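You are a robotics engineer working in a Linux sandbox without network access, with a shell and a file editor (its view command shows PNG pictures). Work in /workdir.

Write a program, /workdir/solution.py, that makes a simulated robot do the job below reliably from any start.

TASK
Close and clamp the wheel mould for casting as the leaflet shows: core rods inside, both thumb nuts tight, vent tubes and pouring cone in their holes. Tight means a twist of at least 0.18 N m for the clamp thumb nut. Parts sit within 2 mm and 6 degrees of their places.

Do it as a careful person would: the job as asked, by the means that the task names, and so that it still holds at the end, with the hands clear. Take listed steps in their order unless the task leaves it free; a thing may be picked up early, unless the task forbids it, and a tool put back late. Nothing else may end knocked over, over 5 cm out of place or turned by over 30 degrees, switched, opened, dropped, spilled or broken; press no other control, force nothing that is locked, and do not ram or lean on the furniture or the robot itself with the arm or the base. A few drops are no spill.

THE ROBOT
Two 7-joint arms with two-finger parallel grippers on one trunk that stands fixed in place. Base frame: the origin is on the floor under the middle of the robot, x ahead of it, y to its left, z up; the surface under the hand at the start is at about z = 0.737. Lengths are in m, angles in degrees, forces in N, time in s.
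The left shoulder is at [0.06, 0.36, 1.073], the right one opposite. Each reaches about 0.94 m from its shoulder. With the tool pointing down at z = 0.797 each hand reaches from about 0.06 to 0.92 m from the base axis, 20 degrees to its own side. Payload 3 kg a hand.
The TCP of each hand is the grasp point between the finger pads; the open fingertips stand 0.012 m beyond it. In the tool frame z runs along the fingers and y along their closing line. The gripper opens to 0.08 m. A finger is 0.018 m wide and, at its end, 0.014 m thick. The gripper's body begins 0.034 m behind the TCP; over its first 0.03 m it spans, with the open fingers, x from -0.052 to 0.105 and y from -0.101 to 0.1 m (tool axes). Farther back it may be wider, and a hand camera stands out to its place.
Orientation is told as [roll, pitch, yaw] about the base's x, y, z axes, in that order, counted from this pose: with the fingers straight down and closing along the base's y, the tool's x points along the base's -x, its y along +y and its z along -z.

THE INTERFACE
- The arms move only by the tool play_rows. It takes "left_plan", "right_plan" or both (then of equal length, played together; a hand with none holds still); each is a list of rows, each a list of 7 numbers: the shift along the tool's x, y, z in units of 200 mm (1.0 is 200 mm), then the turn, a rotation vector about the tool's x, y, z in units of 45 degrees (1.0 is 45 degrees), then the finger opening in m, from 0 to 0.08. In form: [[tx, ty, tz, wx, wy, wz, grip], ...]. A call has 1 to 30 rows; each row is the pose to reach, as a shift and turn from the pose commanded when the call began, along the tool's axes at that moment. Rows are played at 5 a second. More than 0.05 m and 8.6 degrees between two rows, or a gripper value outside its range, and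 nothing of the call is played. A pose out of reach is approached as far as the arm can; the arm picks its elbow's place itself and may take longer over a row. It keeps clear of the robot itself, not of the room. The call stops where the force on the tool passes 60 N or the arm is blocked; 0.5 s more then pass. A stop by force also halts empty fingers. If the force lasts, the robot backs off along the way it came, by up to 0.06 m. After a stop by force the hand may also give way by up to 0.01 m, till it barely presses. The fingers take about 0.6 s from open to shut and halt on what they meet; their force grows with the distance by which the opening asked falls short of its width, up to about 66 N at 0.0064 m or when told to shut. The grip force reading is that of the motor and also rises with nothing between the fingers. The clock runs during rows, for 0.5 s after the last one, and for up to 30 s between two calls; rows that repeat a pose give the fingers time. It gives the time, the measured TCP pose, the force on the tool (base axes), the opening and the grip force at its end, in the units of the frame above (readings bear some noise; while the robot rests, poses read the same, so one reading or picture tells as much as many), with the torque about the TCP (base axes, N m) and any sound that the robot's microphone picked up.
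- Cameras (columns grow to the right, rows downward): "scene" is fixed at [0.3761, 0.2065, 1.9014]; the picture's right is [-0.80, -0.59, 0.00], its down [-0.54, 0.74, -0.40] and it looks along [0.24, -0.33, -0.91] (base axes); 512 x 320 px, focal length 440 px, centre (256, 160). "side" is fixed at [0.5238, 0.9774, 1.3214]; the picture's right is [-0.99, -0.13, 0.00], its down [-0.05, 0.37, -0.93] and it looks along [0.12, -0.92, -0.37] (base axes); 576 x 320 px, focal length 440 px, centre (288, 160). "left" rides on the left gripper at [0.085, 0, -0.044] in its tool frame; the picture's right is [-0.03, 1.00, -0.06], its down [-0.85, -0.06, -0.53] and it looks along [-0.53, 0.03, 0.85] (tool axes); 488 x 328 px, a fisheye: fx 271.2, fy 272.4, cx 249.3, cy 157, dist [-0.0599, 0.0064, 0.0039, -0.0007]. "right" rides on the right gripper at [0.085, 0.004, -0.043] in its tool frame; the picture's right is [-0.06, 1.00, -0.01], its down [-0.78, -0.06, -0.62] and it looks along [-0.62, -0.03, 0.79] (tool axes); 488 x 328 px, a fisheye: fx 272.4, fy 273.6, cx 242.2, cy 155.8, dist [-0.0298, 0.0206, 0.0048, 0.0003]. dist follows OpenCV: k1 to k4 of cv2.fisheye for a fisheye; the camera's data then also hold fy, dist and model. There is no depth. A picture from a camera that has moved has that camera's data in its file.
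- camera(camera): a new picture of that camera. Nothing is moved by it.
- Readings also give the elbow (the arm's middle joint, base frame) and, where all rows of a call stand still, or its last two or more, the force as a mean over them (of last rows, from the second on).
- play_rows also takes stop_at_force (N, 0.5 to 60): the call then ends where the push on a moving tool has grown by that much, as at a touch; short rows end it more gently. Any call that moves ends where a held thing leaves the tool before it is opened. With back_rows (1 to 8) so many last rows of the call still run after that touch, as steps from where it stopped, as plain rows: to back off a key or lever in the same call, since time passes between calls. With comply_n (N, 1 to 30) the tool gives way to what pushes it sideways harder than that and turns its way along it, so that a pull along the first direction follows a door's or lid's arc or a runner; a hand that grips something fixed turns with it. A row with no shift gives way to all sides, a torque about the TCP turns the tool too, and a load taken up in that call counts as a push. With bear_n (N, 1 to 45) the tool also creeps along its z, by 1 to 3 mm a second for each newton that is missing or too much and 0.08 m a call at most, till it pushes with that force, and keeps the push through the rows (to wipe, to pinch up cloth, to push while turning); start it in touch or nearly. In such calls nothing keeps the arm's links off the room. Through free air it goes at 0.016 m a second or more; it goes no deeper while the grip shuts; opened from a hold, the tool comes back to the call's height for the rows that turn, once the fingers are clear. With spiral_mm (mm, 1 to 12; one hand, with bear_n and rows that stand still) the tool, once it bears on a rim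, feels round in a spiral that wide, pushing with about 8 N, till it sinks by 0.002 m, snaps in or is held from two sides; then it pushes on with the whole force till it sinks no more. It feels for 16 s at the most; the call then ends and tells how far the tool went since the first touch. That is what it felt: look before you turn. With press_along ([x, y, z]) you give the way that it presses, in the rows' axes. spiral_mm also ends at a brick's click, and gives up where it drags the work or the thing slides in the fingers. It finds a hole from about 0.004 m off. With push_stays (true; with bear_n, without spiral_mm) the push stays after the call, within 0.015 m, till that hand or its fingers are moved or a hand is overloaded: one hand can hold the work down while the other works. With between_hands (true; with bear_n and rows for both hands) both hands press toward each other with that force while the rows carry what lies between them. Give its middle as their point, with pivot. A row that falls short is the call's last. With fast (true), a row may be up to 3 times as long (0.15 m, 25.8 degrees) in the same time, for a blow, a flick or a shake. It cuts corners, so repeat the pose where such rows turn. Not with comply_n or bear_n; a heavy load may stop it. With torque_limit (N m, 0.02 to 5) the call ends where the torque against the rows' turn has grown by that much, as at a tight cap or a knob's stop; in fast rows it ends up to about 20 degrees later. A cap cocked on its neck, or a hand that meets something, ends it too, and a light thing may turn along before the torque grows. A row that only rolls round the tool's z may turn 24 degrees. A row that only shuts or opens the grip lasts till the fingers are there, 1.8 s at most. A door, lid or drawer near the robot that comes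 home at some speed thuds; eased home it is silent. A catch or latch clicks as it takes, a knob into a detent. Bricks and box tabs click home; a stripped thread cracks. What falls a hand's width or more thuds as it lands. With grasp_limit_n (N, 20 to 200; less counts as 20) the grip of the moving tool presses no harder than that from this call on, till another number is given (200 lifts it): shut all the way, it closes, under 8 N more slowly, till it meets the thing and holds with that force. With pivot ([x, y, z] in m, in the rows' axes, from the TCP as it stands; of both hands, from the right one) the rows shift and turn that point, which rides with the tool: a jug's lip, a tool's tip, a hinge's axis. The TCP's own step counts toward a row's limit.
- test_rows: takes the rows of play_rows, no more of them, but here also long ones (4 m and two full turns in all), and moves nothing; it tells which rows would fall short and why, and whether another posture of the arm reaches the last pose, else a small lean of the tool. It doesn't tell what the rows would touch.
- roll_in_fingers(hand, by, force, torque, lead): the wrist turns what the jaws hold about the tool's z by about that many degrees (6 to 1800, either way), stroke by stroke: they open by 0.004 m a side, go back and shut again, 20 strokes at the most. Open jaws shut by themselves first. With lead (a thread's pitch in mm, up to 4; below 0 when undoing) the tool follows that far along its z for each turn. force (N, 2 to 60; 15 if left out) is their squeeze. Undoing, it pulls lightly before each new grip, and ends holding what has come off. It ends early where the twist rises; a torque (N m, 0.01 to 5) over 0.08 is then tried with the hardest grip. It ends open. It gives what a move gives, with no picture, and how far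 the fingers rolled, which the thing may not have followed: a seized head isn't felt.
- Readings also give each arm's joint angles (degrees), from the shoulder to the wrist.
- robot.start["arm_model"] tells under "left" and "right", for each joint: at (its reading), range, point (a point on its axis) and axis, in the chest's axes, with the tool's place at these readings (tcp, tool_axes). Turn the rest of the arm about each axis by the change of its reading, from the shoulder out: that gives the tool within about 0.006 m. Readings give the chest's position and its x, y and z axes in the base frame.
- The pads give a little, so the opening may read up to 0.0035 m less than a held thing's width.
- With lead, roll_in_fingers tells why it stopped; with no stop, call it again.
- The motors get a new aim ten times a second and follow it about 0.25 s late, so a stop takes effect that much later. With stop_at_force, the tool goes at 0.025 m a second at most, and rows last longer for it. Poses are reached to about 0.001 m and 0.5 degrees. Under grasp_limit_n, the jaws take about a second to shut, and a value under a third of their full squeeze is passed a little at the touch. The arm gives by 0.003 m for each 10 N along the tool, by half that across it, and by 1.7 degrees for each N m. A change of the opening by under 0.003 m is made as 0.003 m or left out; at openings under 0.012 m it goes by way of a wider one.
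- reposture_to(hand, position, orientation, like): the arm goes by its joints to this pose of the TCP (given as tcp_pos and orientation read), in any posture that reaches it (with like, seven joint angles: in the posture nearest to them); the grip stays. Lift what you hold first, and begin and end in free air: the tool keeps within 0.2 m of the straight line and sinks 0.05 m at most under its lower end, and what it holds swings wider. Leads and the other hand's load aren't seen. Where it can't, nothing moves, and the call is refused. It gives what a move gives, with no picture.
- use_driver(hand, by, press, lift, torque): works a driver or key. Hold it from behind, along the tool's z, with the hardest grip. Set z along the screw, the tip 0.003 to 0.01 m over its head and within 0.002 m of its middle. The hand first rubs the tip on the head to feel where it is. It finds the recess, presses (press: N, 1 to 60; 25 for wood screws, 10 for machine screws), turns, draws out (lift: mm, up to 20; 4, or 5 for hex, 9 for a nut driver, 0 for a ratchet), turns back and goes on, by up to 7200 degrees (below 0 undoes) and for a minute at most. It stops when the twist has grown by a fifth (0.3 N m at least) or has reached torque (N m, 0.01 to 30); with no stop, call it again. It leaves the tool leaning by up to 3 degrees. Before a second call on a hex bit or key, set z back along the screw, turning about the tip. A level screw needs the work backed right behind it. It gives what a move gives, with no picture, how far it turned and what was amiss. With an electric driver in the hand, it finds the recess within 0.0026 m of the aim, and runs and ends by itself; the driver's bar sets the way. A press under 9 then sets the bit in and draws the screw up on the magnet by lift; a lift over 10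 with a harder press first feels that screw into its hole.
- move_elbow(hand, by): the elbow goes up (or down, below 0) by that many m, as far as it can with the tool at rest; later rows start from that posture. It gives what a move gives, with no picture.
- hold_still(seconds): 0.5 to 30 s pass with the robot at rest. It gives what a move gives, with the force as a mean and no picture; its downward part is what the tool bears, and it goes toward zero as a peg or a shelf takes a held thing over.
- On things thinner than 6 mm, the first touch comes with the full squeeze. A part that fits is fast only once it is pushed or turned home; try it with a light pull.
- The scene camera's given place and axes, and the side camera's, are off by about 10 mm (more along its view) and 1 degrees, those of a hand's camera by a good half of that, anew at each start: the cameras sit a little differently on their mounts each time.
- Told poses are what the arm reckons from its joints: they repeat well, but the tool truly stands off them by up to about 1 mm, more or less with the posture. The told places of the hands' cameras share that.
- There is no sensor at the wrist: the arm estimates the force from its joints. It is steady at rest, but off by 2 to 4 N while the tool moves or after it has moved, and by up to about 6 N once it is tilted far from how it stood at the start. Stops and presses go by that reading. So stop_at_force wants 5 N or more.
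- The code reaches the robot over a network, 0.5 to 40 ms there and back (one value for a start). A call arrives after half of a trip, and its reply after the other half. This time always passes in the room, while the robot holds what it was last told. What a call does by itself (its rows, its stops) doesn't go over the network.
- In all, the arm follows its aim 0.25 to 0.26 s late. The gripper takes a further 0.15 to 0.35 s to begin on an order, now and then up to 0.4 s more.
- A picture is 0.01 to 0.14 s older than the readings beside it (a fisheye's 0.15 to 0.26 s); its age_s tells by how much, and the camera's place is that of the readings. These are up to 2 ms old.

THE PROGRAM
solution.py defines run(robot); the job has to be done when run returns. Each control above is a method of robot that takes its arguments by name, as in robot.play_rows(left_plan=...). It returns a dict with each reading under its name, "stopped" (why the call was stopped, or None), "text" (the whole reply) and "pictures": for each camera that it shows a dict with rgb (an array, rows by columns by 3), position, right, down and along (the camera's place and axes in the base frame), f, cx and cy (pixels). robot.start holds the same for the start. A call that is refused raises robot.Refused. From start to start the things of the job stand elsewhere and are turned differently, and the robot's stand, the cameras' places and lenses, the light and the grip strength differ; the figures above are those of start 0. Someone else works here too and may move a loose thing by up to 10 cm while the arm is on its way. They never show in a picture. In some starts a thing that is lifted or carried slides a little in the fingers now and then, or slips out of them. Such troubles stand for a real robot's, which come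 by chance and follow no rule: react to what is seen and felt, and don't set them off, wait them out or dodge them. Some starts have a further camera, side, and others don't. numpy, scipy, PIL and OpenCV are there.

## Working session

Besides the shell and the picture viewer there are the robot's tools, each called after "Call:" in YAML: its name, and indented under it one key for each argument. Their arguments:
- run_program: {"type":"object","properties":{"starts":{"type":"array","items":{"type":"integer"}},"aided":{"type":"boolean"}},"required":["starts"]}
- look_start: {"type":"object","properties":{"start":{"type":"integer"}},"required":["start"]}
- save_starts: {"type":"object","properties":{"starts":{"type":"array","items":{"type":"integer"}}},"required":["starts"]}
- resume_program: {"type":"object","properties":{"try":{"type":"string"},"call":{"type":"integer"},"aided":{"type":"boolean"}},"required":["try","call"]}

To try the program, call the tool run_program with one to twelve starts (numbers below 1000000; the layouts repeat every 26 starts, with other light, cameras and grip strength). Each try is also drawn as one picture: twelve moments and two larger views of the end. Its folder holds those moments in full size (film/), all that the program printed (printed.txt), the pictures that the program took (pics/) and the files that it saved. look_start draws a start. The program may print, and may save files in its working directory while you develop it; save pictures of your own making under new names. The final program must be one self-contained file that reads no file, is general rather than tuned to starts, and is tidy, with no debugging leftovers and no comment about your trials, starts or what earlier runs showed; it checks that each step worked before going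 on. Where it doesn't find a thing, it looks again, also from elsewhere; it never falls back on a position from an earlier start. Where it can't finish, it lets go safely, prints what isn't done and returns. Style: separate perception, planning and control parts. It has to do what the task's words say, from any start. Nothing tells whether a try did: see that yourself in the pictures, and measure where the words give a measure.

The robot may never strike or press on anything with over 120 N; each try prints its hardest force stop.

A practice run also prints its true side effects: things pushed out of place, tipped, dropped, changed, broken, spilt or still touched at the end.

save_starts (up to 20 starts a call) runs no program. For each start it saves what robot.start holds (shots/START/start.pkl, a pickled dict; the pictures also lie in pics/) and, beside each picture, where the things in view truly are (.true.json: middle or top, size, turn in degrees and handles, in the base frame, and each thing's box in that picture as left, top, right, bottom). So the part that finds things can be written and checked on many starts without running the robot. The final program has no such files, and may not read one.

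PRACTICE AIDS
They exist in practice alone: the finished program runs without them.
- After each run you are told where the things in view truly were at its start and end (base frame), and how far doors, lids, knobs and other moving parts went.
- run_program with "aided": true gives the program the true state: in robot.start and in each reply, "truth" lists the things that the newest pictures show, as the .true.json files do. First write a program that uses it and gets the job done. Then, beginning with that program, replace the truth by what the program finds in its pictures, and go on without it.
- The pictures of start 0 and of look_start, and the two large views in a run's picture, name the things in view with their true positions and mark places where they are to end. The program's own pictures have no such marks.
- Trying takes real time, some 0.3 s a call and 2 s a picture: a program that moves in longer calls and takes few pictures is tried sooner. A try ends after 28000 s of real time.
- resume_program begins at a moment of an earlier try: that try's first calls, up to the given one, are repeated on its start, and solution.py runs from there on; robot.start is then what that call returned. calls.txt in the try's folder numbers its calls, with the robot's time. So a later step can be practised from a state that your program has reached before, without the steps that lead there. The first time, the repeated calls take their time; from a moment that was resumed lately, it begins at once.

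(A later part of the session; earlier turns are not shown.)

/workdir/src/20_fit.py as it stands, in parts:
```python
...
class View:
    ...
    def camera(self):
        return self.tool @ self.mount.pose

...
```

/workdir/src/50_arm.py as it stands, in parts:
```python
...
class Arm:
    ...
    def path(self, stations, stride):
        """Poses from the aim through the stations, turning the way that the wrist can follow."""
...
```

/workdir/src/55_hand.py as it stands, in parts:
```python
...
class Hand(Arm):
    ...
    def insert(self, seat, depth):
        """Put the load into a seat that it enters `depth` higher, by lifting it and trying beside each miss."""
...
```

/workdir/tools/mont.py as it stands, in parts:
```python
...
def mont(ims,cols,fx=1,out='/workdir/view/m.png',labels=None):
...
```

View /workdir/runs/038_start8004/film.png

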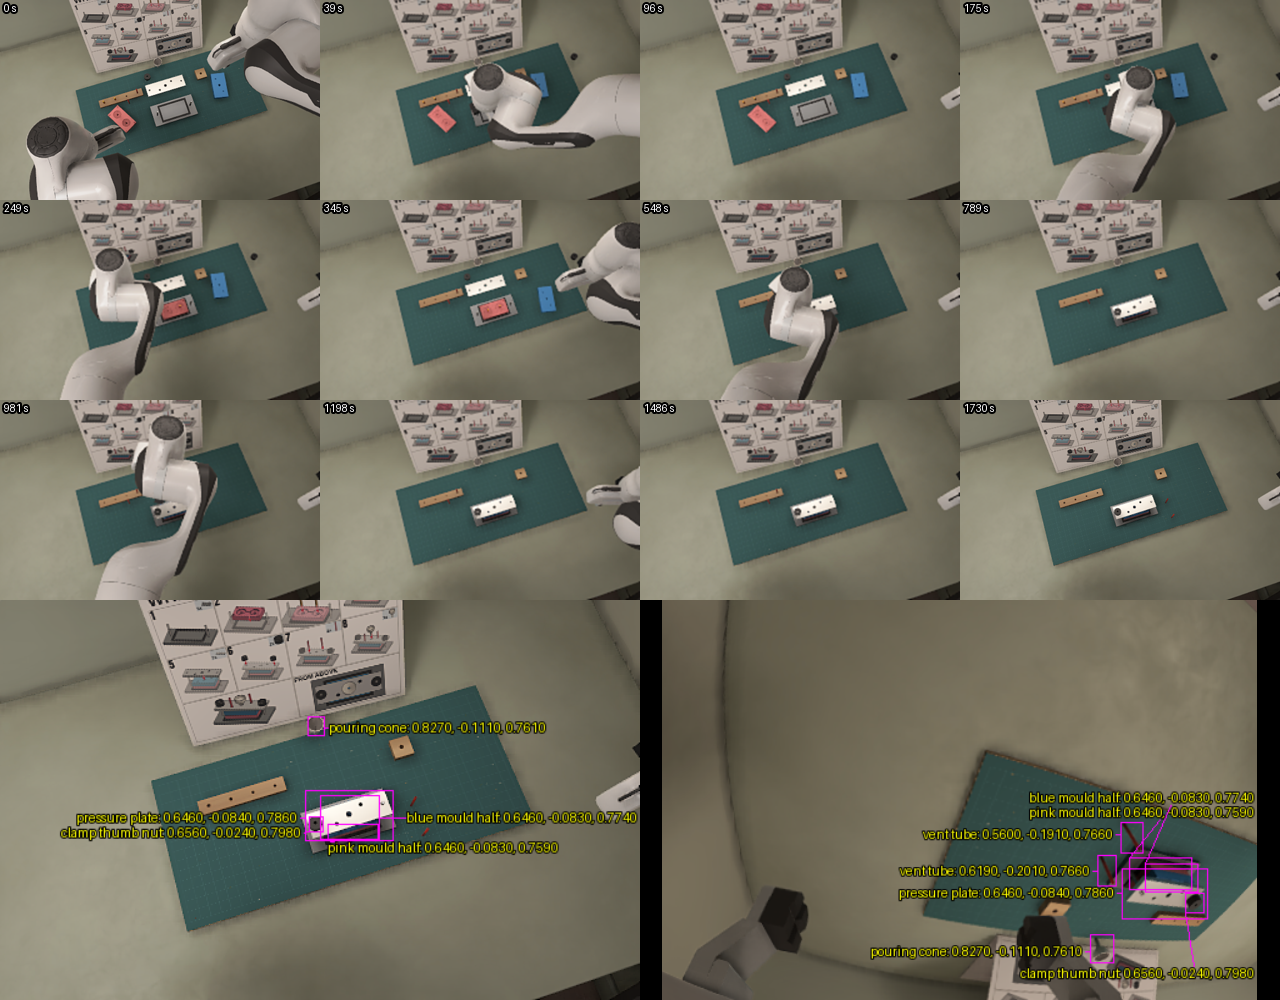

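```bash
cd /workdir && cp solution.py final_038.py; cat runs/038_start8004/printed.txt; ls runs/038_start8004/pics | grep png | tr '\n' ' ' | head -c 5000; cat tools/nolog.py; cat tools/verify2.py; cat tools/mont.py
```

```text
Setback: the blue mould half is not where it was.
Setback: the thumb nut slipped out of the fingers.
Setback: the thumb nut is not to be seen.
Setback: the thumb nut is not to be seen.
Setback: the thumb nut is not to be seen.
Setback: the thumb nut is not to be seen.
Setback: the thumb nut is not to be seen.
Setback: there is no room to take the thumb nut.
Not done: find the parts, fit the thumb nut, run the thumb nut down, tighten both thumb nuts, fit the vent tube, fit the vent tube, fit the pouring cone, check the finished mould.
000_left.png 000_right.png 000_scene.png 000_side.png 001_scene.png 002_left.png 003_right.png 007_left.png 011_right.png 014_right.png 016_right.png 019_right.png 021_right.png 024_right.png 026_right.png 032_left.png 035_left.png 037_left.png 040_left.png 042_left.png 045_left.png 047_left.png 050_left.png 052_left.png 055_left.png 057_left.png 061_right.png 064_right.png 066_right.png 069_right.png 073_left.png 075_left.png 078_left.png 080_left.png 083_left.png 088_left.png 093_left.png 103_left.png 106_left.png 108_left.png 110_left.png 112_left.png 116_left.png 120_left.png 125_left.png 134_left.png 136_left.png 138_left.png 140_left.png 142_left.png 146_left.png 150_left.png 155_left.png 168_left.png 172_right.png 174_right.png 176_right.png 178_right.png 181_right.png 187_left.png 189_left.png 191_left.png 194_left.png 197_right.png 199_right.png 201_right.png 204_right.png 207_right.png 209_right.png 211_right.png 213_right.png 216_right.png 220_right.png 225_right.png 236_right.png 238_right.png 240_right.png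 242_right.png 244_right.png 247_right.png 251_right.png 256_right.png 264_right.png 266_right.png 268_right.png 271_right.png 273_right.png 276_right.png 281_right.png 285_right.png 313_right.png 316_left.png 318_left.png 340_left.png 342_left.png 345_right.png 347_right.png 350_right.png 356_right.png 360_right.png 366_right.png 368_right.png 370_right.png 372_right.png 376_right.png 380_right.png 384_right.png 401_left.png 403_left.png 405_left.png 407_left.png 410_right.png 412_right.png 414_right.png 416_right.png 420_left.png 422_left.png 431_left.png 433_left.png 435_left.png 437_left.png 441_right.png 443_right.png 445_right.png 447_right.png 451_left.png 453_left.png 456_left.png 459_left.png 461_left.png 464_right.png 466_right.png 470_right.png 473_right.png 475_right.png 482_left.png 484_left.png 486_left.png 488_left.png 492_right.png 494_right.png 496_right.png 498_right.png 504_left.png 507_left.png 509_left.png 512_left.png 514_left.png 517_right.png 519_right.png 521_right.png 524_right.png 526_right.png 533_left.png 535_left.png 537_left.png 539_left.png 543_right.png 545_right.png 547_right.png 549_right.png 555_left.png 557_left.png 561_left.png 564_left.png 566_left.png 569_right.png 571_right.png 574_right.png 577_right.png 579_right.png 586_left.png 588_left.png 590_left.png 592_left.png 595_right.png 597_right.png 599_right.png 601_right.png 607_left.png 609_left.png 611_left.png 614_left.png 617_left.png 620_right.png 622_right.png 624_right.png 627_right.png 629_right.png 633_left.png 636_left.png 638_left.png 640_left.png 643_right.png 645_right.png 647_right.png 649_right.png 652_left.png 654_left.png 657_left.png 660_left.png 662_left.png 668_right.png 671_right.png 674_right.png 677_right.png 679_right.png 685_left.png 687_left.png 689_left.png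 691_left.png 697_right.png 699_right.png 701_right.png 703_right.png 709_left.png 711_left.png 713_left.png 716_left.png 718_left.png 721_right.png 723_right.png 725_right.png 728_right.png 730_right.png 735_left.png 737_left.png 740_left.png 747_left.png 751_left.png 757_left.png 759_left.png 762_left.png 767_left.png 771_left.png """Calibrated views of a final-build run, from its pictures alone."""
exec(open('/workdir/tools/lib.py').read())
import json,types
from PIL import Image
def plain_views(run,s):
    st=pickle.load(open(f'/workdir/shots/{s}/start.pkl','rb')); R=types.SimpleNamespace(start=st)
    arms={k:Arm(R,k,dict(st)) for k in('left','right')}; V={}
    for f in sorted(glob.glob(f'/workdir/runs/{run}_start{s}/pics/*t.png'),key=lambda f:int(os.path.basename(f).split('_')[0])):
        n,side=os.path.basename(f)[:-4].split('_')
        if int(n)==0: continue
        p=json.load(open(f[:-3]+'json')); p['rgb']=np.array(Image.open(f).convert('RGB')); a=arms[side]
        V[int(n)]=v=View(p,a.mount,told_pose(p)@inverse(a.told_mounts[0]),.08); v.side=side
    vs=list(V.values())[2:]
    bed=find_bed(vs[0],Mat(upright(vs[0].tool[:3,3]+(.07,0,-.18)),.15,.35)); beds={}
    for some,sd in ((vs[1:8],.03),(vs[8:15],1e-5)):
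        bed=bed.at(bed.pose); beds[some[0].side]=bed
        for k in range(7): calibrate(bed,some[:k+1],30,(8,6,4,3,2,2),sd)
        print(calibrate(bed,some,0,(2,2,2),sd))
    a,b=beds.values()
    for v in V.values():
        if v.side==vs[8].side: v.tool=shifted(v.tool,a.origin-b.origin)
    return V,a,{k:x.reach for k,x in arms.items()}
"""For runs of the final build: the last close view with the open pink half in the bed, and the last view of all."""
exec(open('/workdir/tools/lib.py').read())
import json
from PIL import Image
def view_of(f):
    p=json.load(open(f[:-3]+'json')); p['rgb']=np.array(Image.open(f).convert('RGB')); return View(p,Mount(told_pose(p)),np.eye(4))
if __name__=='__main__':
  A,B,N=[],[],[]
  for a in sys.argv[2:]:
    s,x,y,z=a.split(','); c=np.array([x,y,z],float); fs=sorted(glob.glob(f'runs/{sys.argv[1]}_start{s}/pics/*t.png'),key=lambda f:int(os.path.basename(f).split('_')[0]))
    last=None
    for f in fs:
        v=view_of(f); P=c+np.array([[0,dy,.009] for dy in np.linspace(-.035,.035,15)])
        if v.shows(P).all() and np.linalg.norm(v.eye-c)<.22:
            col=sample(v.image,v.project(P)[None])[0]
            if ((col[:,0]>1.3*col[:,1])&(col[:,0]>70)).mean()>.6: last=v
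    for v,out in ((last,A),(view_of(fs[-1]),B)):
        px,py=v.project(c+.02*UP).astype(int); out.append(np.pad(v.image.astype('u1'),((75,75),(110,110),(0,0)))[py:py+150,px:px+220][::-1,::-1])
    N.append(s)
  ims=sum(((A[i:i+6]+[A[0]*0]*6)[:6]+(B[i:i+6]+[A[0]*0]*6)[:6] for i in range(0,len(A),6)),[]); lab=sum(((N[i:i+6]+['']*6)[:6]*2 for i in range(0,len(A),6)),[])
  mont(ims,6,1,labels=lab)
import sys,pickle,cv2,numpy as np
def mont(ims,cols,fx=1,out='/workdir/view/m.png',labels=None):
    h=max(i.shape[0] for i in ims); w=max(i.shape[1] for i in ims)
    o=[]
    for k,i in enumerate(ims):
        if i.ndim==2: i=cv2.cvtColor(i,cv2.COLOR_GRAY2RGB)
        i=cv2.copyMakeBorder(np.ascontiguousarray(i),0,h-i.shape[0],0,w-i.shape[1],0)
        if fx!=1: i=cv2.resize(i,None,fx=fx,fy=fx,interpolation=cv2.INTER_CUBIC if fx>1 else cv2.INTER_AREA)
        if labels: cv2.putText(i,str(labels[k]),(4,14),0,0.45,(255,255,0),1)
        o.append(i)
    while len(o)%cols: o.append(o[0]*0)
    cv2.imwrite(out,np.vstack([np.hstack(o[i:i+cols]) for i in range(0,len(o),cols)])[:,:,::-1])
if __name__=='__main__':
    L=pickle.load(open(sys.argv[1]+'/log.pkl','rb'))
    idx=eval(sys.argv[2]); cols=int(sys.argv[3]); fx=float(sys.argv[4])
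    crop=eval(sys.argv[5]) if len(sys.argv)>5 else (0,328,0,488)
    mont([L[i]['pic']['rgb'][::-1,::-1][crop[0]:crop[1],crop[2]:crop[3]] for i in idx],cols,fx,labels=[f"{i} {L[i]['tag']}" for i in idx])
```

```bash
cd /workdir && python3 - <<'EOF'
import sys; sys.path.insert(0,'tools')
from mont import mont
from PIL import Image; import numpy as np, glob
ns=[370,372,376,380,384,410,412,414,416]
fs=[glob.glob(f'runs/038_start8004/pics/{n}_*.png')[0] for n in ns]
mont([np.array(Image.open(f).convert('RGB'))[::-1,::-1] for f in fs],3,1,labels=ns)
EOF
sed -n 335,375p runs/038_start8004/calls.txt | tr '\n' ';'; for n in 376 380 384; do cat runs/038_start8004/pics/${n}_right.json | tr -d ' \n' | head -c 300; echo; done
```

```text
335 644.2 s play_rows;336 645.7 s play_rows;337 646.4 s play_rows;338 646.4 s camera;339 648.1 s play_rows;340 650.2 s play_rows;341 652.8 s play_rows;342 652.8 s camera;343 654.5 s play_rows;344 656.0 s play_rows;345 657.5 s play_rows;346 659.0 s play_rows;347 660.5 s play_rows;348 662.8 s play_rows;349 663.9 s play_rows;350 665.4 s play_rows;351 667.7 s play_rows;352 670.4 s play_rows;353 672.1 s play_rows;354 673.6 s play_rows;355 675.2 s move_elbow;356 681.7 s play_rows;357 685.6 s play_rows;358 685.6 s camera;359 689.7 s play_rows;360 689.7 s camera;361 692.6 s play_rows;362 692.6 s camera;363 696.8 s play_rows;364 696.8 s camera;365 700.1 s play_rows;366 703.8 s play_rows;367 703.8 s camera;368 707.9 s play_rows;369 707.9 s camera;370 711.0 s play_rows;371 711.0 s camera;372 715.1 s play_rows;373 715.1 s camera;374 747.9 s play_rows;375 752.2 s play_rows;{"position":[0.503,-0.2696,0.8209],"right":[-0.6073,0.7945,0.0028],"down":[0.6608,0.5032,0.5568],"along":[0.441,0.34,-0.8307],"f":264.0,"cx":242.6,"cy":162.0,"fy":265.2,"dist":[-0.0028,0.0158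,0.0022,-0.0005],"model":"fisheye","age_s":0.207}
{"position":[0.5037,-0.2702,0.8009],"right":[-0.6073,0.7944,0.0031],"down":[0.661,0.5032,0.5568],"along":[0.4407,0.3401,-0.8307],"f":264.0,"cx":242.6,"cy":162.0,"fy":265.2,"dist":[-0.0028,0.0158,0.0022,-0.0005],"model":"fisheye","age_s":0.184}
{"position":[0.5557,-0.1902,0.8734],"right":[-0.6302,0.7765,0.008],"down":[0.6468,0.5192,0.5586],"along":[0.4295,0.3572,-0.8294],"f":264.0,"cx":242.6,"cy":162.0,"fy":265.2,"dist":[-0.0028,0.0158,0.0022,-0.0005],"model":"fisheye","age_s":0.199}
```

View /workdir/view/m.png

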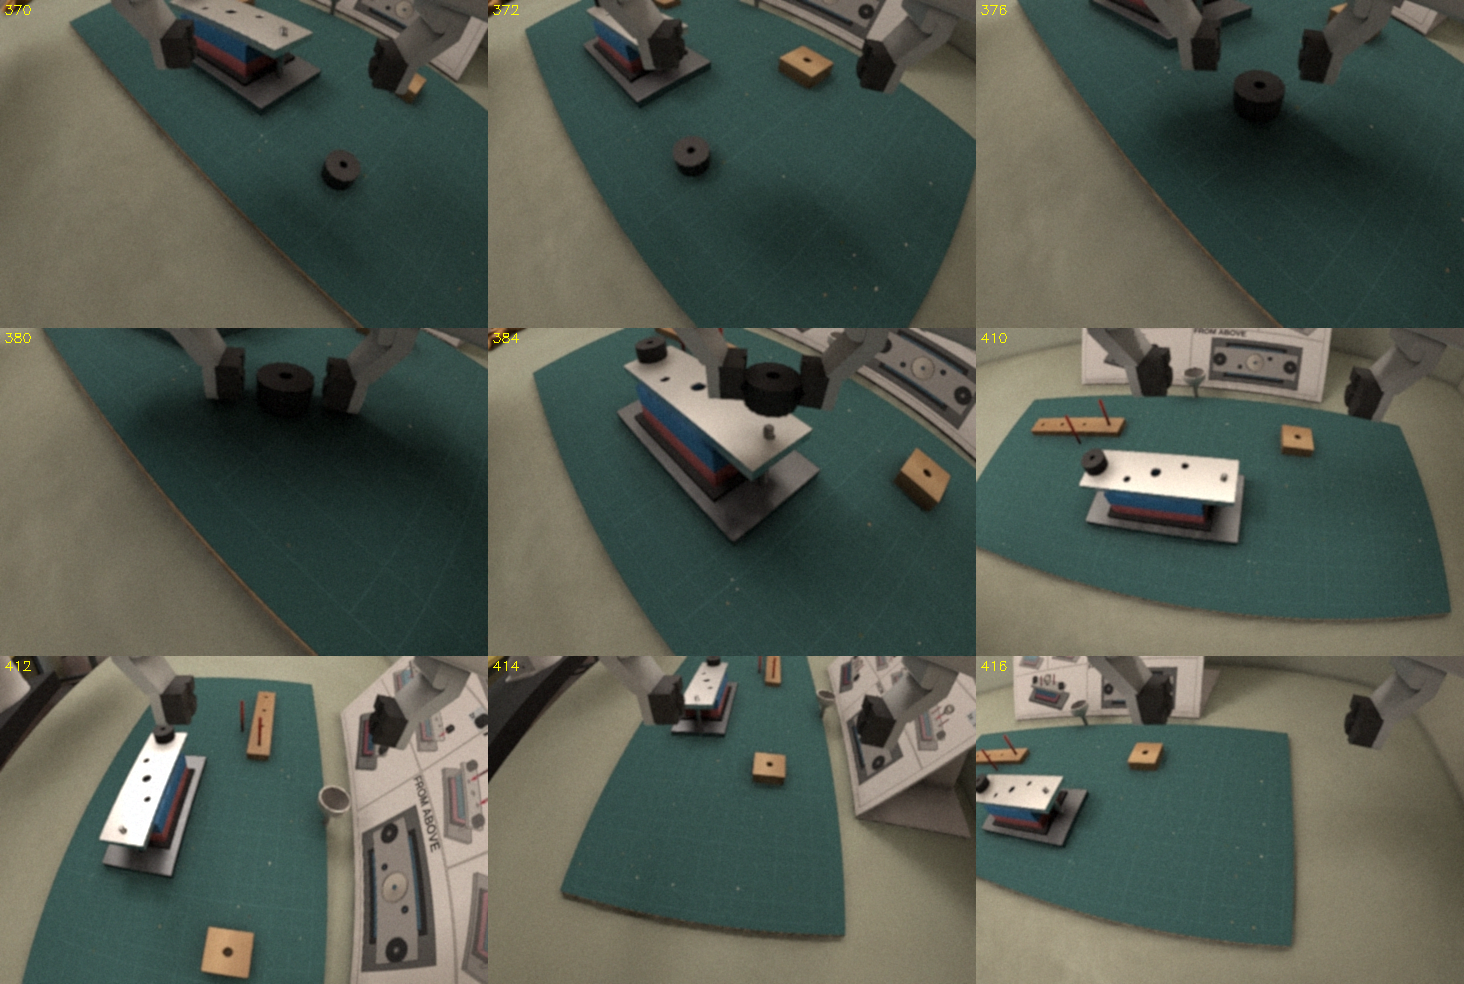

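```bash
cd /workdir && cat > solution.py <<'EOF'
def run(robot):
    print(robot.start['text'])
    r = robot.camera(camera='right')
    for t in r['truth']:
        if 'nut' in t['name'] or 'bed' in t['name'] or 'plate' in t['name']: print({k: t[k] for k in t if k not in ('box',)})
EOF
grep -h -B6 -A6 "stroke" runs/035_start700[1-3]/notes.txt | grep -v guess | cut -c1-200 | head -90
```

```text
[275 t=505]   hover 0.89 @681.8,-260.6,758.0
[276 t=507]   reached 0.0 [0.3 2.4 0.1]
[279 t=509]   gripped @681.9,-260.5,757.9 23.9 24.8 39.6 [0.4 2.5 0.1]
[282 t=515]   in hand 0.93 [-0.08 -0.09 -0.  ] [ 0.  0. -0.] @628.8,125.8,831.9 23.9 mould 0.84
[287 t=523]    peck 0 [0. 0.] [0.23 0.18] depth 1.0
[288 t=525]     down [-0.23  0.29 -0.04] [-1.   0.1  0.1]
[289 t=526]     stroke 66 True -0.1 [-1.8  3.  -0.2] [0, 0]
[293 t=534]     stroke 180 True -0.04 [-1.8  2.5 -2.5] [0, 0]
[297 t=543]     stroke 180 True -0.12 [-1.9  1.  -1.1] [0, 0]
[301 t=550]     stroke 180 True -0.1 [-1.9  0.7 -1.4] [0, 0]
[305 t=558]     stroke 114 True -0.16 [-0.1  4.1 -1.6] [0, 0]
[310 t=565]   result 0.94 [-0.17 -0.14  0.12] 0.2 @628.5,125.6,813.0
   [311] ! move_elbow right hand out of reach, approached as far as the arm can: row 1
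[316 t=577]   mould 0.92 clam @627.2,62.7,757.9 pink @627.7,62.7,767.6 blue @628.3,62.5,784.8 pres @627.8,62.6,802.1
[316 t=577]   nut over plate 0.79 3.68 @628.9,126.1,813.5 [0, 0]
[319 t=583]   reached 0.0 [-0.8  2.1  2.5]
[323 t=590]     stroke 180 True 0.05 [-2.3  5.2  0.5] [0, 0]
[327 t=599]     stroke 180 True -0.1 [1.  1.1 1.7] [0, 0]
[331 t=607]     stroke 180 True -0.24 [-4.9  2.6  5.4] [0, 0]
[335 t=616]     stroke 180 True 0.22 [-1.4  3.3  1.2] [0, 0]
[339 t=623]     stroke 65 True -0.16 [3.7 1.5 0.5] [0, 0]
[346 t=632]   mould 0.94 clam @628.2,63.2,757.3 pink @628.7,63.0,766.9 blue @629.4,62.7,784.1 pres @628.9,63.0,801.6
[346 t=632]   nut over plate 0.77 1.97 @630.6,126.6,811.2 [0, 0]
[346 t=632] ===== thumb nut thumb nut fit right 1.2 [-0.  0.  6.] [ 0.  0. 48.]
[351 t=642]   mould 0.85 clam @628.0,62.1,757.9 pink @628.5,62.6,767.5 blue @629.3,62.7,784.7 pres @628.7,63.1,802.1
[355 t=648]   located 0.96 @772.7,-99.7,758.1 [ 0.18  0.03 -0.24]
[358 t=653]   hover 0.92 @772.7,-99.7,758.0
[359 t=654]   reached 0.0 [-0.6  1.4 -1.9]
[362 t=657]   gripped @772.7,-99.7,758.1 23.9 24.8 38.6 [-0.4  1.4 -1.2]
[365 t=662]   in hand 0.96 [ 0.28 -0.37 -0.  ] [ 0. -0. -0.] @626.8,-1.1,832.4 23.9 mould 0.9
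[370 t=670]    peck 0 [0. 0.] [0.1  0.19] depth 1.0
[371 t=671]     down [-0.15 -0.31 -0.81] [-0.5  1.1 -0.3]
[372 t=672]     stroke 66 True 0.0 [-1.9  2.4 -1.9] [0, 0]
[376 t=680]     stroke 180 True -0.1 [ 1.7  0.5 -1.8] [0, 0]
[380 t=689]     stroke 180 True -0.11 [-1.2 -0.3 -1.5] [0, 0]
[384 t=698]     stroke 180 True -0.05 [ 0.7  2.9 -2.2] [0, 0]
[388 t=705]     stroke 114 True -0.14 [-0.6  1.4 -2.4] [0, 0]
[393 t=711]   result 0.93 [ 0.13  0.2  -0.05] 0.2 @625.9,-1.9,813.0
[397 t=716]   mould 0.87 clam @628.1,60.8,757.6 pink @628.6,61.8,767.1 blue @629.0,62.0,784.3 pres @628.7,61.9,801.8
[397 t=716]   nut over plate 0.79 3.88 @626.1,-2.4,813.3 [0, 0]
[400 t=723]   reached 0.0 [-0.1  0.  -0.7]
[404 t=729]     stroke 180 True -0.01 [-0.4  2.8  0. ] [0, 0]
[408 t=737]     stroke 180 True -0.12 [-0.3  1.7 -0.3] [0, 0]
[412 t=745]     stroke 180 True -0.1 [ 0.4  1.9 -3.2] [0, 0]
[416 t=754]     stroke 180 True 0.01 [-1.9  2.3 -0.4] [0, 0]
[420 t=762]     stroke 136 True -0.15 [-0.7 -0.4 -1. ] [0, 0]
[427 t=772]   mould 0.94 clam @628.3,60.1,757.6 pink @628.8,61.3,767.0 blue @629.2,61.5,784.2 pres @628.9,61.4,801.8
[427 t=772]   nut over plate 0.82 1.86 @626.3,-3.2,811.3 [0, 0]
[432 t=782]   mould 0.88 clam @628.4,59.4,756.9 pink @628.8,60.3,766.2 blue @629.3,60.4,783.6 pres @629.0,60.8,801.1
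[435 t=789]   reached 0.0 [-0.8  1.9  0.7]
[437 t=791] ===== tighten right @626.4,-4.3,810.4 45.9
[440 t=801]   reached 0.0 [ 0.   0.8 -0.2]
--
[264 t=493]   hover 0.96 @633.1,-137.2,746.2
[266 t=497]   reached 0.0 [-1.8  0.4  0.5]
[269 t=499]   gripped @633.0,-137.2,746.3 24.2 25.1 35.9 [-1.7  0.5  0.5]
[272 t=505]   in hand 0.97 [0.22 0.09 0.  ] [ 0. -0. -0.] @670.1,160.5,819.6 24.2 mould 0.94
[275 t=510]    peck 0 [0. 0.] [-0.14 -0.13] depth 1.0
[276 t=512]     down [-0.28  0.05  0.9 ] [-1.5 -0.3  0.1]
[277 t=514]     stroke 118 True -0.16 [-0.2 -1.  -0.9] [0, 0]
[281 t=522]     stroke 180 True -0.18 [-1.4 -0.2  0. ] [0, 0]
[285 t=530]     stroke 180 True -0.23 [-2.8 -0.5  1.2] [0, 0]
[289 t=538]     stroke 180 True -0.12 [-2.  -0.4 -0.2] [0, 0]
[293 t=545]     stroke 62 True -0.25 [-1.7  0.5  1.3] [0, 0]
[298 t=551]   result 0.98 [-0.08 -0.07  0.05] 0.0 @669.3,160.9,803.0
[302 t=556]   mould 0.92 clam @678.5,98.0,745.9 pink @678.9,97.3,755.6 blue @678.8,96.6,773.1 pres @679.5,97.3,790.3
[302 t=556]   nut over plate 0.94 5.33 @669.5,161.6,803.4 [0, 0]
[305 t=563]   reached 0.0 [-1.6 -0.1  0. ]
[309 t=570]     stroke 180 True -0.04 [-4.1 -0.9  0.7] [0, 0]
[313 t=578]     stroke 180 True -0.11 [-1.1  0.   0. ] [0, 0]
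[317 t=587]     stroke 180 True -0.1 [-1.2  0.3 -0.8] [0, 0]
[321 t=595]     stroke 180 True -0.04 [-2.6  0.6  0.8] [0, 0]
[325 t=604]     stroke 180 True -0.15 [-0.6  0.4 -0.1] [0, 0]
[329 t=612]     stroke 180 True -0.11 [-2.4  0.8  0.2] [0, 0]
[333 t=620]     stroke 180 True -0.04 [-2.7 -1.2  0. ] [0, 0]
[337 t=628]     stroke 119 True -0.21 [-2.   0.4  0.4] [0, 0]
[344 t=637]   mould 0.94 clam @678.3,98.2,745.9 pink @678.8,97.2,755.6 blue @678.6,96.6,773.1 pres @679.3,97.4,790.3
[344 t=637]   nut over plate 0.97 1.69 @669.1,161.7,799.8 [0, 0]
[344 t=637] ===== thumb nut thumb nut fit right 1.1 [ 0.  0. 25.] [-0.  0. 50.]
[349 t=648]   mould 0.84 clam @678.5,96.6,746.3 pink @678.8,96.2,755.9 blue @678.9,96.3,773.5 pres @679.1,97.0,790.7
[353 t=653]   located 0.91 @751.8,-196.6,745.7 [ 0.23  0.09 -0.75]
[356 t=658]   hover 0.95 @751.7,-196.5,745.8
[358 t=661]   reached 0.0 [-0.7  0.1  0.5]
[361 t=664]   gripped @751.6,-196.5,745.9 24.2 25.1 36.6 [-0.6  0.1  0.7]
[364 t=669]   in hand 0.85 [ 0.34  0.53 -0.  ] [-0.02  0.   -0.  ] @687.6,34.1,821.4 24.2 mould 0.8
[368 t=675]    peck 0 [0. 0.] [ 0.08 -0.15] depth 1.0
[369 t=677]     down [-0.05 -0.02 -0.08] [-0.3 -0.5  0.1]
[370 t=679]     stroke 68 True 0.12 [-2.2  2.5 -1.1] [0, 0]
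[374 t=687]     stroke 180 True 0.03 [-0.8  0.6  1.2] [0, 0]
[378 t=696]     stroke 180 True -0.02 [-1.   1.5  0. ] [0, 0]
```

Call:
resume_program:
  try: "038_start8004"
  call: 348
  aided: true

```text
start 8004: the program ran to its end; ended at 663 s after 1 calls; force stops 0; side effects: mo nut is still touched; picture: runs/039_start8004/film.png
truly, at the start (base frame, m): pink mould half middle [0.701, 0.096, 0.75], turned 20.0 degrees; blue mould half middle [0.651, -0.274, 0.748], turned 159.0 degrees; pressure plate middle [0.743, -0.1, 0.744], turned 80.0 degrees; vent tube middle [0.744, 0.048, 0.766], turned 20.0 degrees; vent tube middle [0.764, 0.005, 0.767], turned -153.0 degrees; pouring cone middle [0.827, -0.111, 0.761], turned -99.0 degrees; clamp thumb nut middle [0.804, -0.055, 0.747], turned 36.0 degrees; clamp thumb nut middle [0.693, -0.458, 0.738], turned -35.0 degrees; clamp bed middle [0.645, -0.083, 0.768], turned -100.0 degrees; teal project board middle [0.687, -0.09, 0.743], turned -100.0 degrees; mould leaflet middle [0.958, -0.119, 0.864], turned -102.0 degrees
truly, at the end (base frame, m): pink mould half middle [0.646, -0.083, 0.759], turned -100.0 degrees; blue mould half middle [0.646, -0.083, 0.774], turned -100.0 degrees; pressure plate middle [0.646, -0.084, 0.786], turned 80.0 degrees; vent tube middle [0.744, 0.048, 0.766], turned 20.0 degrees; vent tube middle [0.764, 0.005, 0.767], turned -153.0 degrees; pouring cone middle [0.827, -0.111, 0.761], turned -99.0 degrees; clamp thumb nut middle [0.639, -0.141, 0.803], turned 66.0 degrees; clamp thumb nut middle [0.656, -0.024, 0.798], turned -178.0 degrees; clamp bed middle [0.645, -0.084, 0.768], turned -100.0 degrees; teal project board middle [0.687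, -0.09, 0.743], turned -100.0 degrees; mould leaflet middle [0.958, -0.119, 0.864], turned -102.0 degrees
clock: 662.8
left_tcp_pos: [0.4504, 0.3327, 0.9813]
left_orientation: [0.0, 0.4, 0.4]
left_contact_force: [0.5, 1.5, -0.3]
left_wrist_torque: [-0.07, 0.04, 0.06]
left_finger_gap: 0.0801
left_gripper_force: 0.1
left_joint angles: [-0.1, -19.5, 4.2, 153.8, 1.9, 46.0, 2.9]
left_elbow: [0.0319, 0.3539, 1.3979]
right_tcp_pos: [0.6352, -0.1432, 0.8114]
right_orientation: [0.3, -0.2, 32.2]
right_contact_force: [1.0, -1.9, -2.5]
right_wrist_torque: [0.15, 0.1, 0.04]
right_finger_gap: 0.0231
right_gripper_force: 35.3
right_joint angles: [-3.0, 36.6, 23.9, 111.7, -23.4, 36.3, 3.5]
right_elbow: [0.3109, -0.34, 1.2821]
right joints allow a turn about the tool's z of: [160.0, -230.0]
chest position: [-0.0001, -0.0001, 1.0729]
chest axes: [[1.0, 0.0, 0.0], [0.0, 1.0, 0.0], [0.0, 0.0, 1.0]]
stopped in row 9 (right hand): the force on the tool changed by as much as was asked; the commanded pose now lies on the row's line, as far along as the tool got
{'name': 'pressure plate', 'centre': [0.646, -0.084, 0.786], 'size': [0.145, 0.044, 0.007], 'yaw': 80.0, 'tilt': 0, 'foot_top_z': [0.783, 0.79]}
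{'name': 'clamp thumb nut', 'centre': [0.639, -0.141, 0.803], 'size': [0.024, 0.024, 0.013], 'yaw': 66.0, 'tilt': 1, 'foot_top_z': [0.797, 0.81]}
{'name': 'clamp thumb nut', 'centre': [0.656, -0.024, 0.798], 'size': [0.024, 0.024, 0.013], 'yaw': -178.0, 'tilt': 0, 'foot_top_z': [0.792, 0.805]}
{'name': 'clamp bed', 'centre': [0.645, -0.084, 0.768], 'size': [0.157, 0.078, 0.056], 'yaw': -100.0, 'tilt': 0, 'foot_top_z': [0.74, 0.797]}
```

Call:
resume_program:
  try: "038_start8004"
  call: 349
  aided: true

```text
start 8004: the program ran to its end; ended at 664 s after 1 calls; force stops 0; side effects: mo nut is still touched; picture: runs/040_start8004/film.png
truly, at the start (base frame, m): pink mould half middle [0.701, 0.096, 0.75], turned 20.0 degrees; blue mould half middle [0.651, -0.274, 0.748], turned 159.0 degrees; pressure plate middle [0.743, -0.1, 0.744], turned 80.0 degrees; vent tube middle [0.744, 0.048, 0.766], turned 20.0 degrees; vent tube middle [0.764, 0.005, 0.767], turned -153.0 degrees; pouring cone middle [0.827, -0.111, 0.761], turned -99.0 degrees; clamp thumb nut middle [0.804, -0.055, 0.747], turned 36.0 degrees; clamp thumb nut middle [0.693, -0.458, 0.738], turned -35.0 degrees; clamp bed middle [0.645, -0.083, 0.768], turned -100.0 degrees; teal project board middle [0.687, -0.09, 0.743], turned -100.0 degrees; mould leaflet middle [0.958, -0.119, 0.864], turned -102.0 degrees
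truly, at the end (base frame, m): pink mould half middle [0.646, -0.083, 0.759], turned -100.0 degrees; blue mould half middle [0.646, -0.083, 0.774], turned -100.0 degrees; pressure plate middle [0.646, -0.084, 0.786], turned 80.0 degrees; vent tube middle [0.744, 0.048, 0.766], turned 20.0 degrees; vent tube middle [0.764, 0.005, 0.767], turned -153.0 degrees; pouring cone middle [0.827, -0.111, 0.761], turned -99.0 degrees; clamp thumb nut middle [0.638, -0.145, 0.803], turned 4.0 degrees; clamp thumb nut middle [0.656, -0.024, 0.798], turned -178.0 degrees; clamp bed middle [0.645, -0.084, 0.768], turned -100.0 degrees; teal project board middle [0.687, -0.09, 0.743], turned -100.0 degrees; mould leaflet middle [0.958, -0.119, 0.864], turned -102.0 degrees
clock: 663.9
left_tcp_pos: [0.4505, 0.3327, 0.9813]
left_orientation: [0.1, 0.4, 0.4]
left_contact_force: [0.6, 1.4, -0.4]
left_wrist_torque: [-0.07, 0.04, 0.07]
left_finger_gap: 0.0801
left_gripper_force: 0.1
left_joint angles: [-0.1, -19.5, 4.2, 153.8, 1.9, 46.0, 2.9]
left_elbow: [0.0319, 0.3539, 1.3979]
right_tcp_pos: [0.6341, -0.1431, 0.8113]
right_orientation: [0.4, 0.2, -29.2]
right_contact_force: [-0.1, -1.7, -1.7]
right_wrist_torque: [0.27, 0.1, 0.13]
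right_finger_gap: 0.0231
right_gripper_force: 35.3
right_joint angles: [8.9, 34.1, 11.7, 112.6, -10.9, 34.2, 56.9]
right_elbow: [0.2989, -0.306, 1.2891]
right joints allow a turn about the tool's z of: [100.0, -300.0]
chest position: [-0.0001, -0.0001, 1.0729]
chest axes: [[1.0, 0.0, 0.0], [0.0, 1.0, 0.0], [0.0, 0.0, 1.0]]
{'name': 'pressure plate', 'centre': [0.646, -0.084, 0.786], 'size': [0.145, 0.044, 0.007], 'yaw': 80.0, 'tilt': 0, 'foot_top_z': [0.783, 0.79]}
{'name': 'clamp thumb nut', 'centre': [0.638, -0.145, 0.803], 'size': [0.024, 0.024, 0.013], 'yaw': 4.0, 'tilt': 0, 'foot_top_z': [0.796, 0.81]}
{'name': 'clamp thumb nut', 'centre': [0.656, -0.024, 0.798], 'size': [0.024, 0.024, 0.013], 'yaw': -178.0, 'tilt': 0, 'foot_top_z': [0.792, 0.805]}
{'name': 'clamp bed', 'centre': [0.645, -0.084, 0.768], 'size': [0.157, 0.078, 0.056], 'yaw': -100.0, 'tilt': 0, 'foot_top_z': [0.74, 0.797]}
```

Call:
resume_program:
  try: "038_start8004"
  call: 338
  aided: true

```text
start 8004: the program ran to its end; ended at 646 s after 1 calls; force stops 0; side effects: the hand isn't clear of mo nut; picture: runs/041_start8004/film.png
truly, at the start (base frame, m): pink mould half middle [0.701, 0.096, 0.75], turned 20.0 degrees; blue mould half middle [0.651, -0.274, 0.748], turned 159.0 degrees; pressure plate middle [0.743, -0.1, 0.744], turned 80.0 degrees; vent tube middle [0.744, 0.048, 0.766], turned 20.0 degrees; vent tube middle [0.764, 0.005, 0.767], turned -153.0 degrees; pouring cone middle [0.827, -0.111, 0.761], turned -99.0 degrees; clamp thumb nut middle [0.804, -0.055, 0.747], turned 36.0 degrees; clamp thumb nut middle [0.693, -0.458, 0.738], turned -35.0 degrees; clamp bed middle [0.645, -0.083, 0.768], turned -100.0 degrees; teal project board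 middle [0.687, -0.09, 0.743], turned -100.0 degrees; mould leaflet middle [0.958, -0.119, 0.864], turned -102.0 degrees
truly, at the end (base frame, m): pink mould half middle [0.646, -0.082, 0.759], turned -100.0 degrees; blue mould half middle [0.646, -0.082, 0.774], turned -100.0 degrees; pressure plate middle [0.646, -0.083, 0.786], turned 80.0 degrees; vent tube middle [0.744, 0.048, 0.766], turned 20.0 degrees; vent tube middle [0.764, 0.005, 0.767], turned -153.0 degrees; pouring cone middle [0.827, -0.111, 0.761], turned -99.0 degrees; clamp thumb nut middle [0.583, -0.225, 0.747], turned 82.0 degrees; clamp thumb nut middle [0.656, -0.022, 0.798], turned -178.0 degrees; clamp bed middle [0.646, -0.082, 0.768], turned -100.0 degrees; teal project board middle [0.687, -0.09, 0.743], turned -100.0 degrees; mould leaflet middle [0.958, -0.119, 0.864], turned -102.0 degrees
taken
{'name': 'pressure plate', 'centre': [0.646, -0.083, 0.786], 'size': [0.145, 0.044, 0.007], 'yaw': 80.0, 'tilt': 0, 'foot_top_z': [0.783, 0.79]}
{'name': 'clamp thumb nut', 'centre': [0.583, -0.225, 0.747], 'size': [0.024, 0.024, 0.013], 'yaw': 82.0, 'tilt': 0, 'foot_top_z': [0.74, 0.753]}
{'name': 'clamp thumb nut', 'centre': [0.656, -0.022, 0.798], 'size': [0.024, 0.024, 0.013], 'yaw': -178.0, 'tilt': 0, 'foot_top_z': [0.792, 0.805]}
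{'name': 'clamp bed', 'centre': [0.646, -0.082, 0.768], 'size': [0.157, 0.078, 0.056], 'yaw': -100.0, 'tilt': 0, 'foot_top_z': [0.74, 0.797]}
```

Call:
resume_program:
  try: "038_start8004"
  call: 341
  aided: true

```text
start 8004: the program ran to its end; ended at 653 s after 1 calls; force stops 0; side effects: mo nut is still touched; picture: runs/042_start8004/film.png
truly, at the start (base frame, m): pink mould half middle [0.701, 0.096, 0.75], turned 20.0 degrees; blue mould half middle [0.651, -0.274, 0.748], turned 159.0 degrees; pressure plate middle [0.743, -0.1, 0.744], turned 80.0 degrees; vent tube middle [0.744, 0.048, 0.766], turned 20.0 degrees; vent tube middle [0.764, 0.005, 0.767], turned -153.0 degrees; pouring cone middle [0.827, -0.111, 0.761], turned -99.0 degrees; clamp thumb nut middle [0.804, -0.055, 0.747], turned 36.0 degrees; clamp thumb nut middle [0.693, -0.458, 0.738], turned -35.0 degrees; clamp bed middle [0.645, -0.083, 0.768], turned -100.0 degrees; teal project board middle [0.687, -0.09, 0.743], turned -100.0 degrees; mould leaflet middle [0.958, -0.119, 0.864], turned -102.0 degrees
truly, at the end (base frame, m): pink mould half middle [0.646, -0.082, 0.759], turned -100.0 degrees; blue mould half middle [0.646, -0.082, 0.774], turned -100.0 degrees; pressure plate middle [0.646, -0.083, 0.786], turned 80.0 degrees; vent tube middle [0.744, 0.048, 0.766], turned 20.0 degrees; vent tube middle [0.764, 0.005, 0.767], turned -153.0 degrees; pouring cone middle [0.827, -0.111, 0.761], turned -99.0 degrees; clamp thumb nut middle [0.634, -0.143, 0.819], turned 84.0 degrees; clamp thumb nut middle [0.656, -0.022, 0.798], turned -178.0 degrees; clamp bed middle [0.646, -0.082, 0.768], turned -100.0 degrees; teal project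 board middle [0.687, -0.09, 0.743], turned -100.0 degrees; mould leaflet middle [0.958, -0.119, 0.864], turned -102.0 degrees
clock: 652.8
left_tcp_pos: [0.4505, 0.3326, 0.9813]
left_orientation: [0.0, 0.4, 0.3]
left_contact_force: [0.5, 2.0, -0.6]
left_mean force: [0.55, 1.94, -0.51]
left_wrist_torque: [-0.13, 0.04, 0.12]
left_finger_gap: 0.0801
left_gripper_force: 0.1
left_joint angles: [-0.1, -19.5, 4.2, 153.8, 1.9, 46.0, 2.9]
left_elbow: [0.0319, 0.3542, 1.3981]
right_tcp_pos: [0.634, -0.1422, 0.8276]
right_orientation: [0.4, -0.2, 32.2]
right_contact_force: [0.7, 0.0, -1.1]
right_mean force: [0.62, 0.11, -1.19]
right_wrist_torque: [0.07, 0.23, 0.09]
right_finger_gap: 0.0229
right_gripper_force: 37.7
right_joint angles: [-4.0, 34.7, 25.2, 112.3, -22.6, 37.8, 3.2]
right_elbow: [0.303, -0.3418, 1.29]
right joints allow a turn about the tool's z of: [160.0, -230.0]
chest position: [-0.0001, -0.0001, 1.0729]
chest axes: [[1.0, 0.0, 0.0], [0.0, 1.0, 0.0], [0.0, 0.0, 1.0]]
{'name': 'pressure plate', 'centre': [0.646, -0.083, 0.786], 'size': [0.145, 0.044, 0.007], 'yaw': 80.0, 'tilt': 0, 'foot_top_z': [0.783, 0.79]}
{'name': 'clamp thumb nut', 'centre': [0.634, -0.143, 0.819], 'size': [0.024, 0.024, 0.013], 'yaw': 84.0, 'tilt': 0, 'foot_top_z': [0.813, 0.826]}
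{'name': 'clamp thumb nut', 'centre': [0.656, -0.022, 0.798], 'size': [0.024, 0.024, 0.013], 'yaw': -178.0, 'tilt': 0, 'foot_top_z': [0.792, 0.805]}
{'name': 'clamp bed', 'centre': [0.646, -0.082, 0.768], 'size': [0.157, 0.078, 0.056], 'yaw': -100.0, 'tilt': 0, 'foot_top_z': [0.74, 0.797]}
```

Call:
save_starts:
  starts: [8004]

```text
shots/8004: start.pkl, pics/000_scene.true.json, pics/000_right.true.json, pics/000_left.true.json, pics/000_side.true.json
```

```bash
cd /workdir && ls runs/039_start8004/pics runs/040_start8004/pics && python3 - <<'EOF'
import sys; sys.path.insert(0,'tools')
from mont import mont
from PIL import Image; import numpy as np, glob
ns=[281,285,356,360,380,384]
fs=[glob.glob(f'runs/038_start8004/pics/{n}_*.png')[0] for n in ns]+[sorted(glob.glob(f'runs/{r}_start8004/pics/*right.png'))[-1] for r in ('039','040')]
mont([np.array(Image.open(f).convert('RGB'))[::-1,::-1][0:130,200:370] for f in fs],3,3,labels=fs)
EOF
```

```text
runs/039_start8004/pics:
392_right.json
392_right.png

runs/040_start8004/pics:
394_right.json
394_right.png
```

View /workdir/view/m.png

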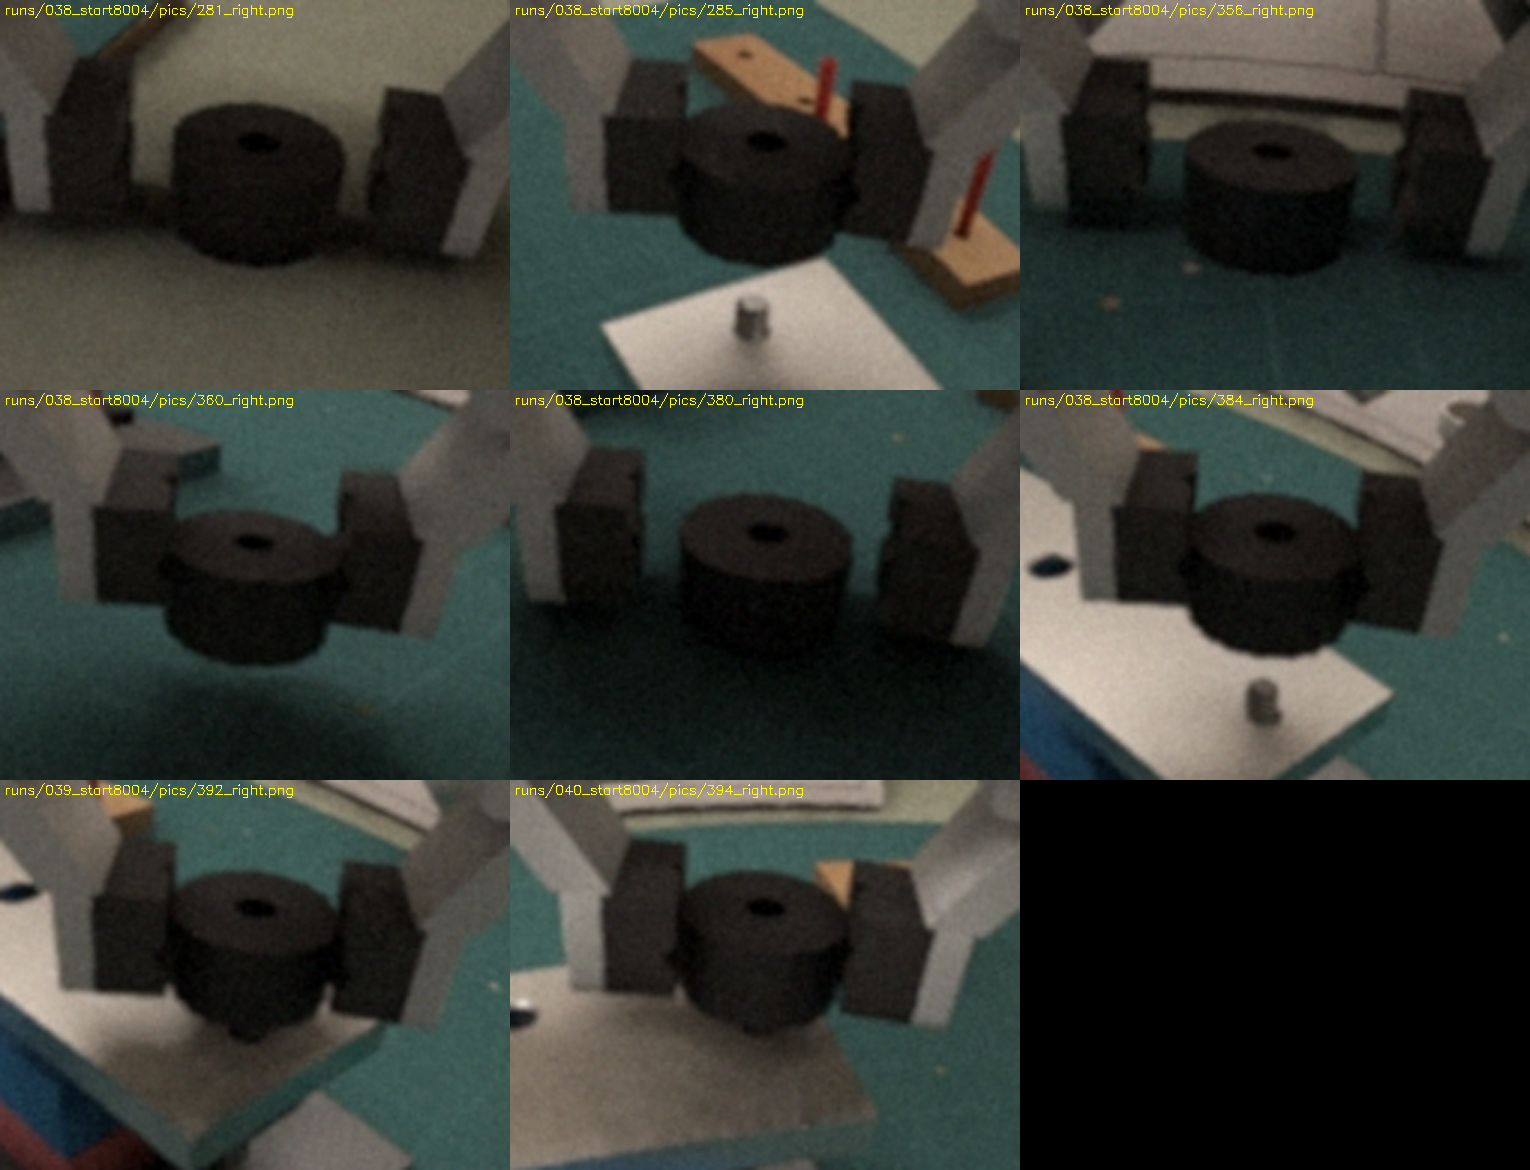

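Call:
resume_program:
  try: "038_start8004"
  call: 347
  aided: true

```text
start 8004: the program ran to its end; ended at 661 s after 1 calls; force stops 0; side effects: mo nut is still touched; picture: runs/044_start8004/film.png
truly, at the start (base frame, m): pink mould half middle [0.701, 0.096, 0.75], turned 20.0 degrees; blue mould half middle [0.651, -0.274, 0.748], turned 159.0 degrees; pressure plate middle [0.743, -0.1, 0.744], turned 80.0 degrees; vent tube middle [0.744, 0.048, 0.766], turned 20.0 degrees; vent tube middle [0.764, 0.005, 0.767], turned -153.0 degrees; pouring cone middle [0.827, -0.111, 0.761], turned -99.0 degrees; clamp thumb nut middle [0.804, -0.055, 0.747], turned 36.0 degrees; clamp thumb nut middle [0.693, -0.458, 0.738], turned -35.0 degrees; clamp bed middle [0.645, -0.083, 0.768], turned -100.0 degrees; teal project board middle [0.687, -0.09, 0.743], turned -100.0 degrees; mould leaflet middle [0.958, -0.119, 0.864], turned -102.0 degrees
truly, at the end (base frame, m): pink mould half middle [0.646, -0.082, 0.759], turned -100.0 degrees; blue mould half middle [0.646, -0.082, 0.774], turned -100.0 degrees; pressure plate middle [0.646, -0.083, 0.786], turned 80.0 degrees; vent tube middle [0.744, 0.048, 0.766], turned 20.0 degrees; vent tube middle [0.764, 0.005, 0.767], turned -153.0 degrees; pouring cone middle [0.827, -0.111, 0.761], turned -99.0 degrees; clamp thumb nut middle [0.634, -0.144, 0.808], turned 84.0 degrees; clamp thumb nut middle [0.656, -0.022, 0.798], turned -178.0 degrees; clamp bed middle [0.646, -0.082, 0.768], turned -100.0 degrees; teal project board middle [0.687, -0.09, 0.743], turned -100.0 degrees; mould leaflet middle [0.958, -0.119, 0.864], turned -102.0 degrees
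clock: 660.5
left_tcp_pos: [0.4504, 0.3327, 0.9812]
left_orientation: [0.0, 0.4, 0.4]
left_contact_force: [0.5, 1.7, -0.5]
left_wrist_torque: [-0.08, 0.04, 0.06]
left_finger_gap: 0.0801
left_gripper_force: 0.1
left_joint angles: [-0.1, -19.5, 4.2, 153.8, 1.9, 46.0, 2.9]
left_elbow: [0.0319, 0.3539, 1.3979]
right_tcp_pos: [0.6345, -0.1431, 0.816]
right_orientation: [0.4, -0.2, 32.2]
right_contact_force: [0.8, -1.9, -0.4]
right_wrist_torque: [0.26, 0.0, 0.0]
right_finger_gap: 0.0229
right_gripper_force: 37.9
right_joint angles: [-3.3, 36.0, 24.2, 111.9, -23.1, 36.7, 3.4]
right_elbow: [0.3079, -0.34, 1.2841]
right joints allow a turn about the tool's z of: [160.0, -230.0]
chest position: [-0.0001, -0.0001, 1.0729]
chest axes: [[1.0, 0.0, 0.0], [0.0, 1.0, 0.0], [0.0, 0.0, 1.0]]
{'name': 'pressure plate', 'centre': [0.646, -0.083, 0.786], 'size': [0.145, 0.044, 0.007], 'yaw': 80.0, 'tilt': 0, 'foot_top_z': [0.783, 0.79]}
{'name': 'clamp thumb nut', 'centre': [0.634, -0.144, 0.808], 'size': [0.024, 0.024, 0.013], 'yaw': 84.0, 'tilt': 0, 'foot_top_z': [0.801, 0.814]}
{'name': 'clamp thumb nut', 'centre': [0.656, -0.022, 0.798], 'size': [0.024, 0.024, 0.013], 'yaw': -178.0, 'tilt': 0, 'foot_top_z': [0.792, 0.805]}
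{'name': 'clamp bed', 'centre': [0.646, -0.082, 0.768], 'size': [0.157, 0.078, 0.056], 'yaw': -100.0, 'tilt': 0, 'foot_top_z': [0.74, 0.797]}
```

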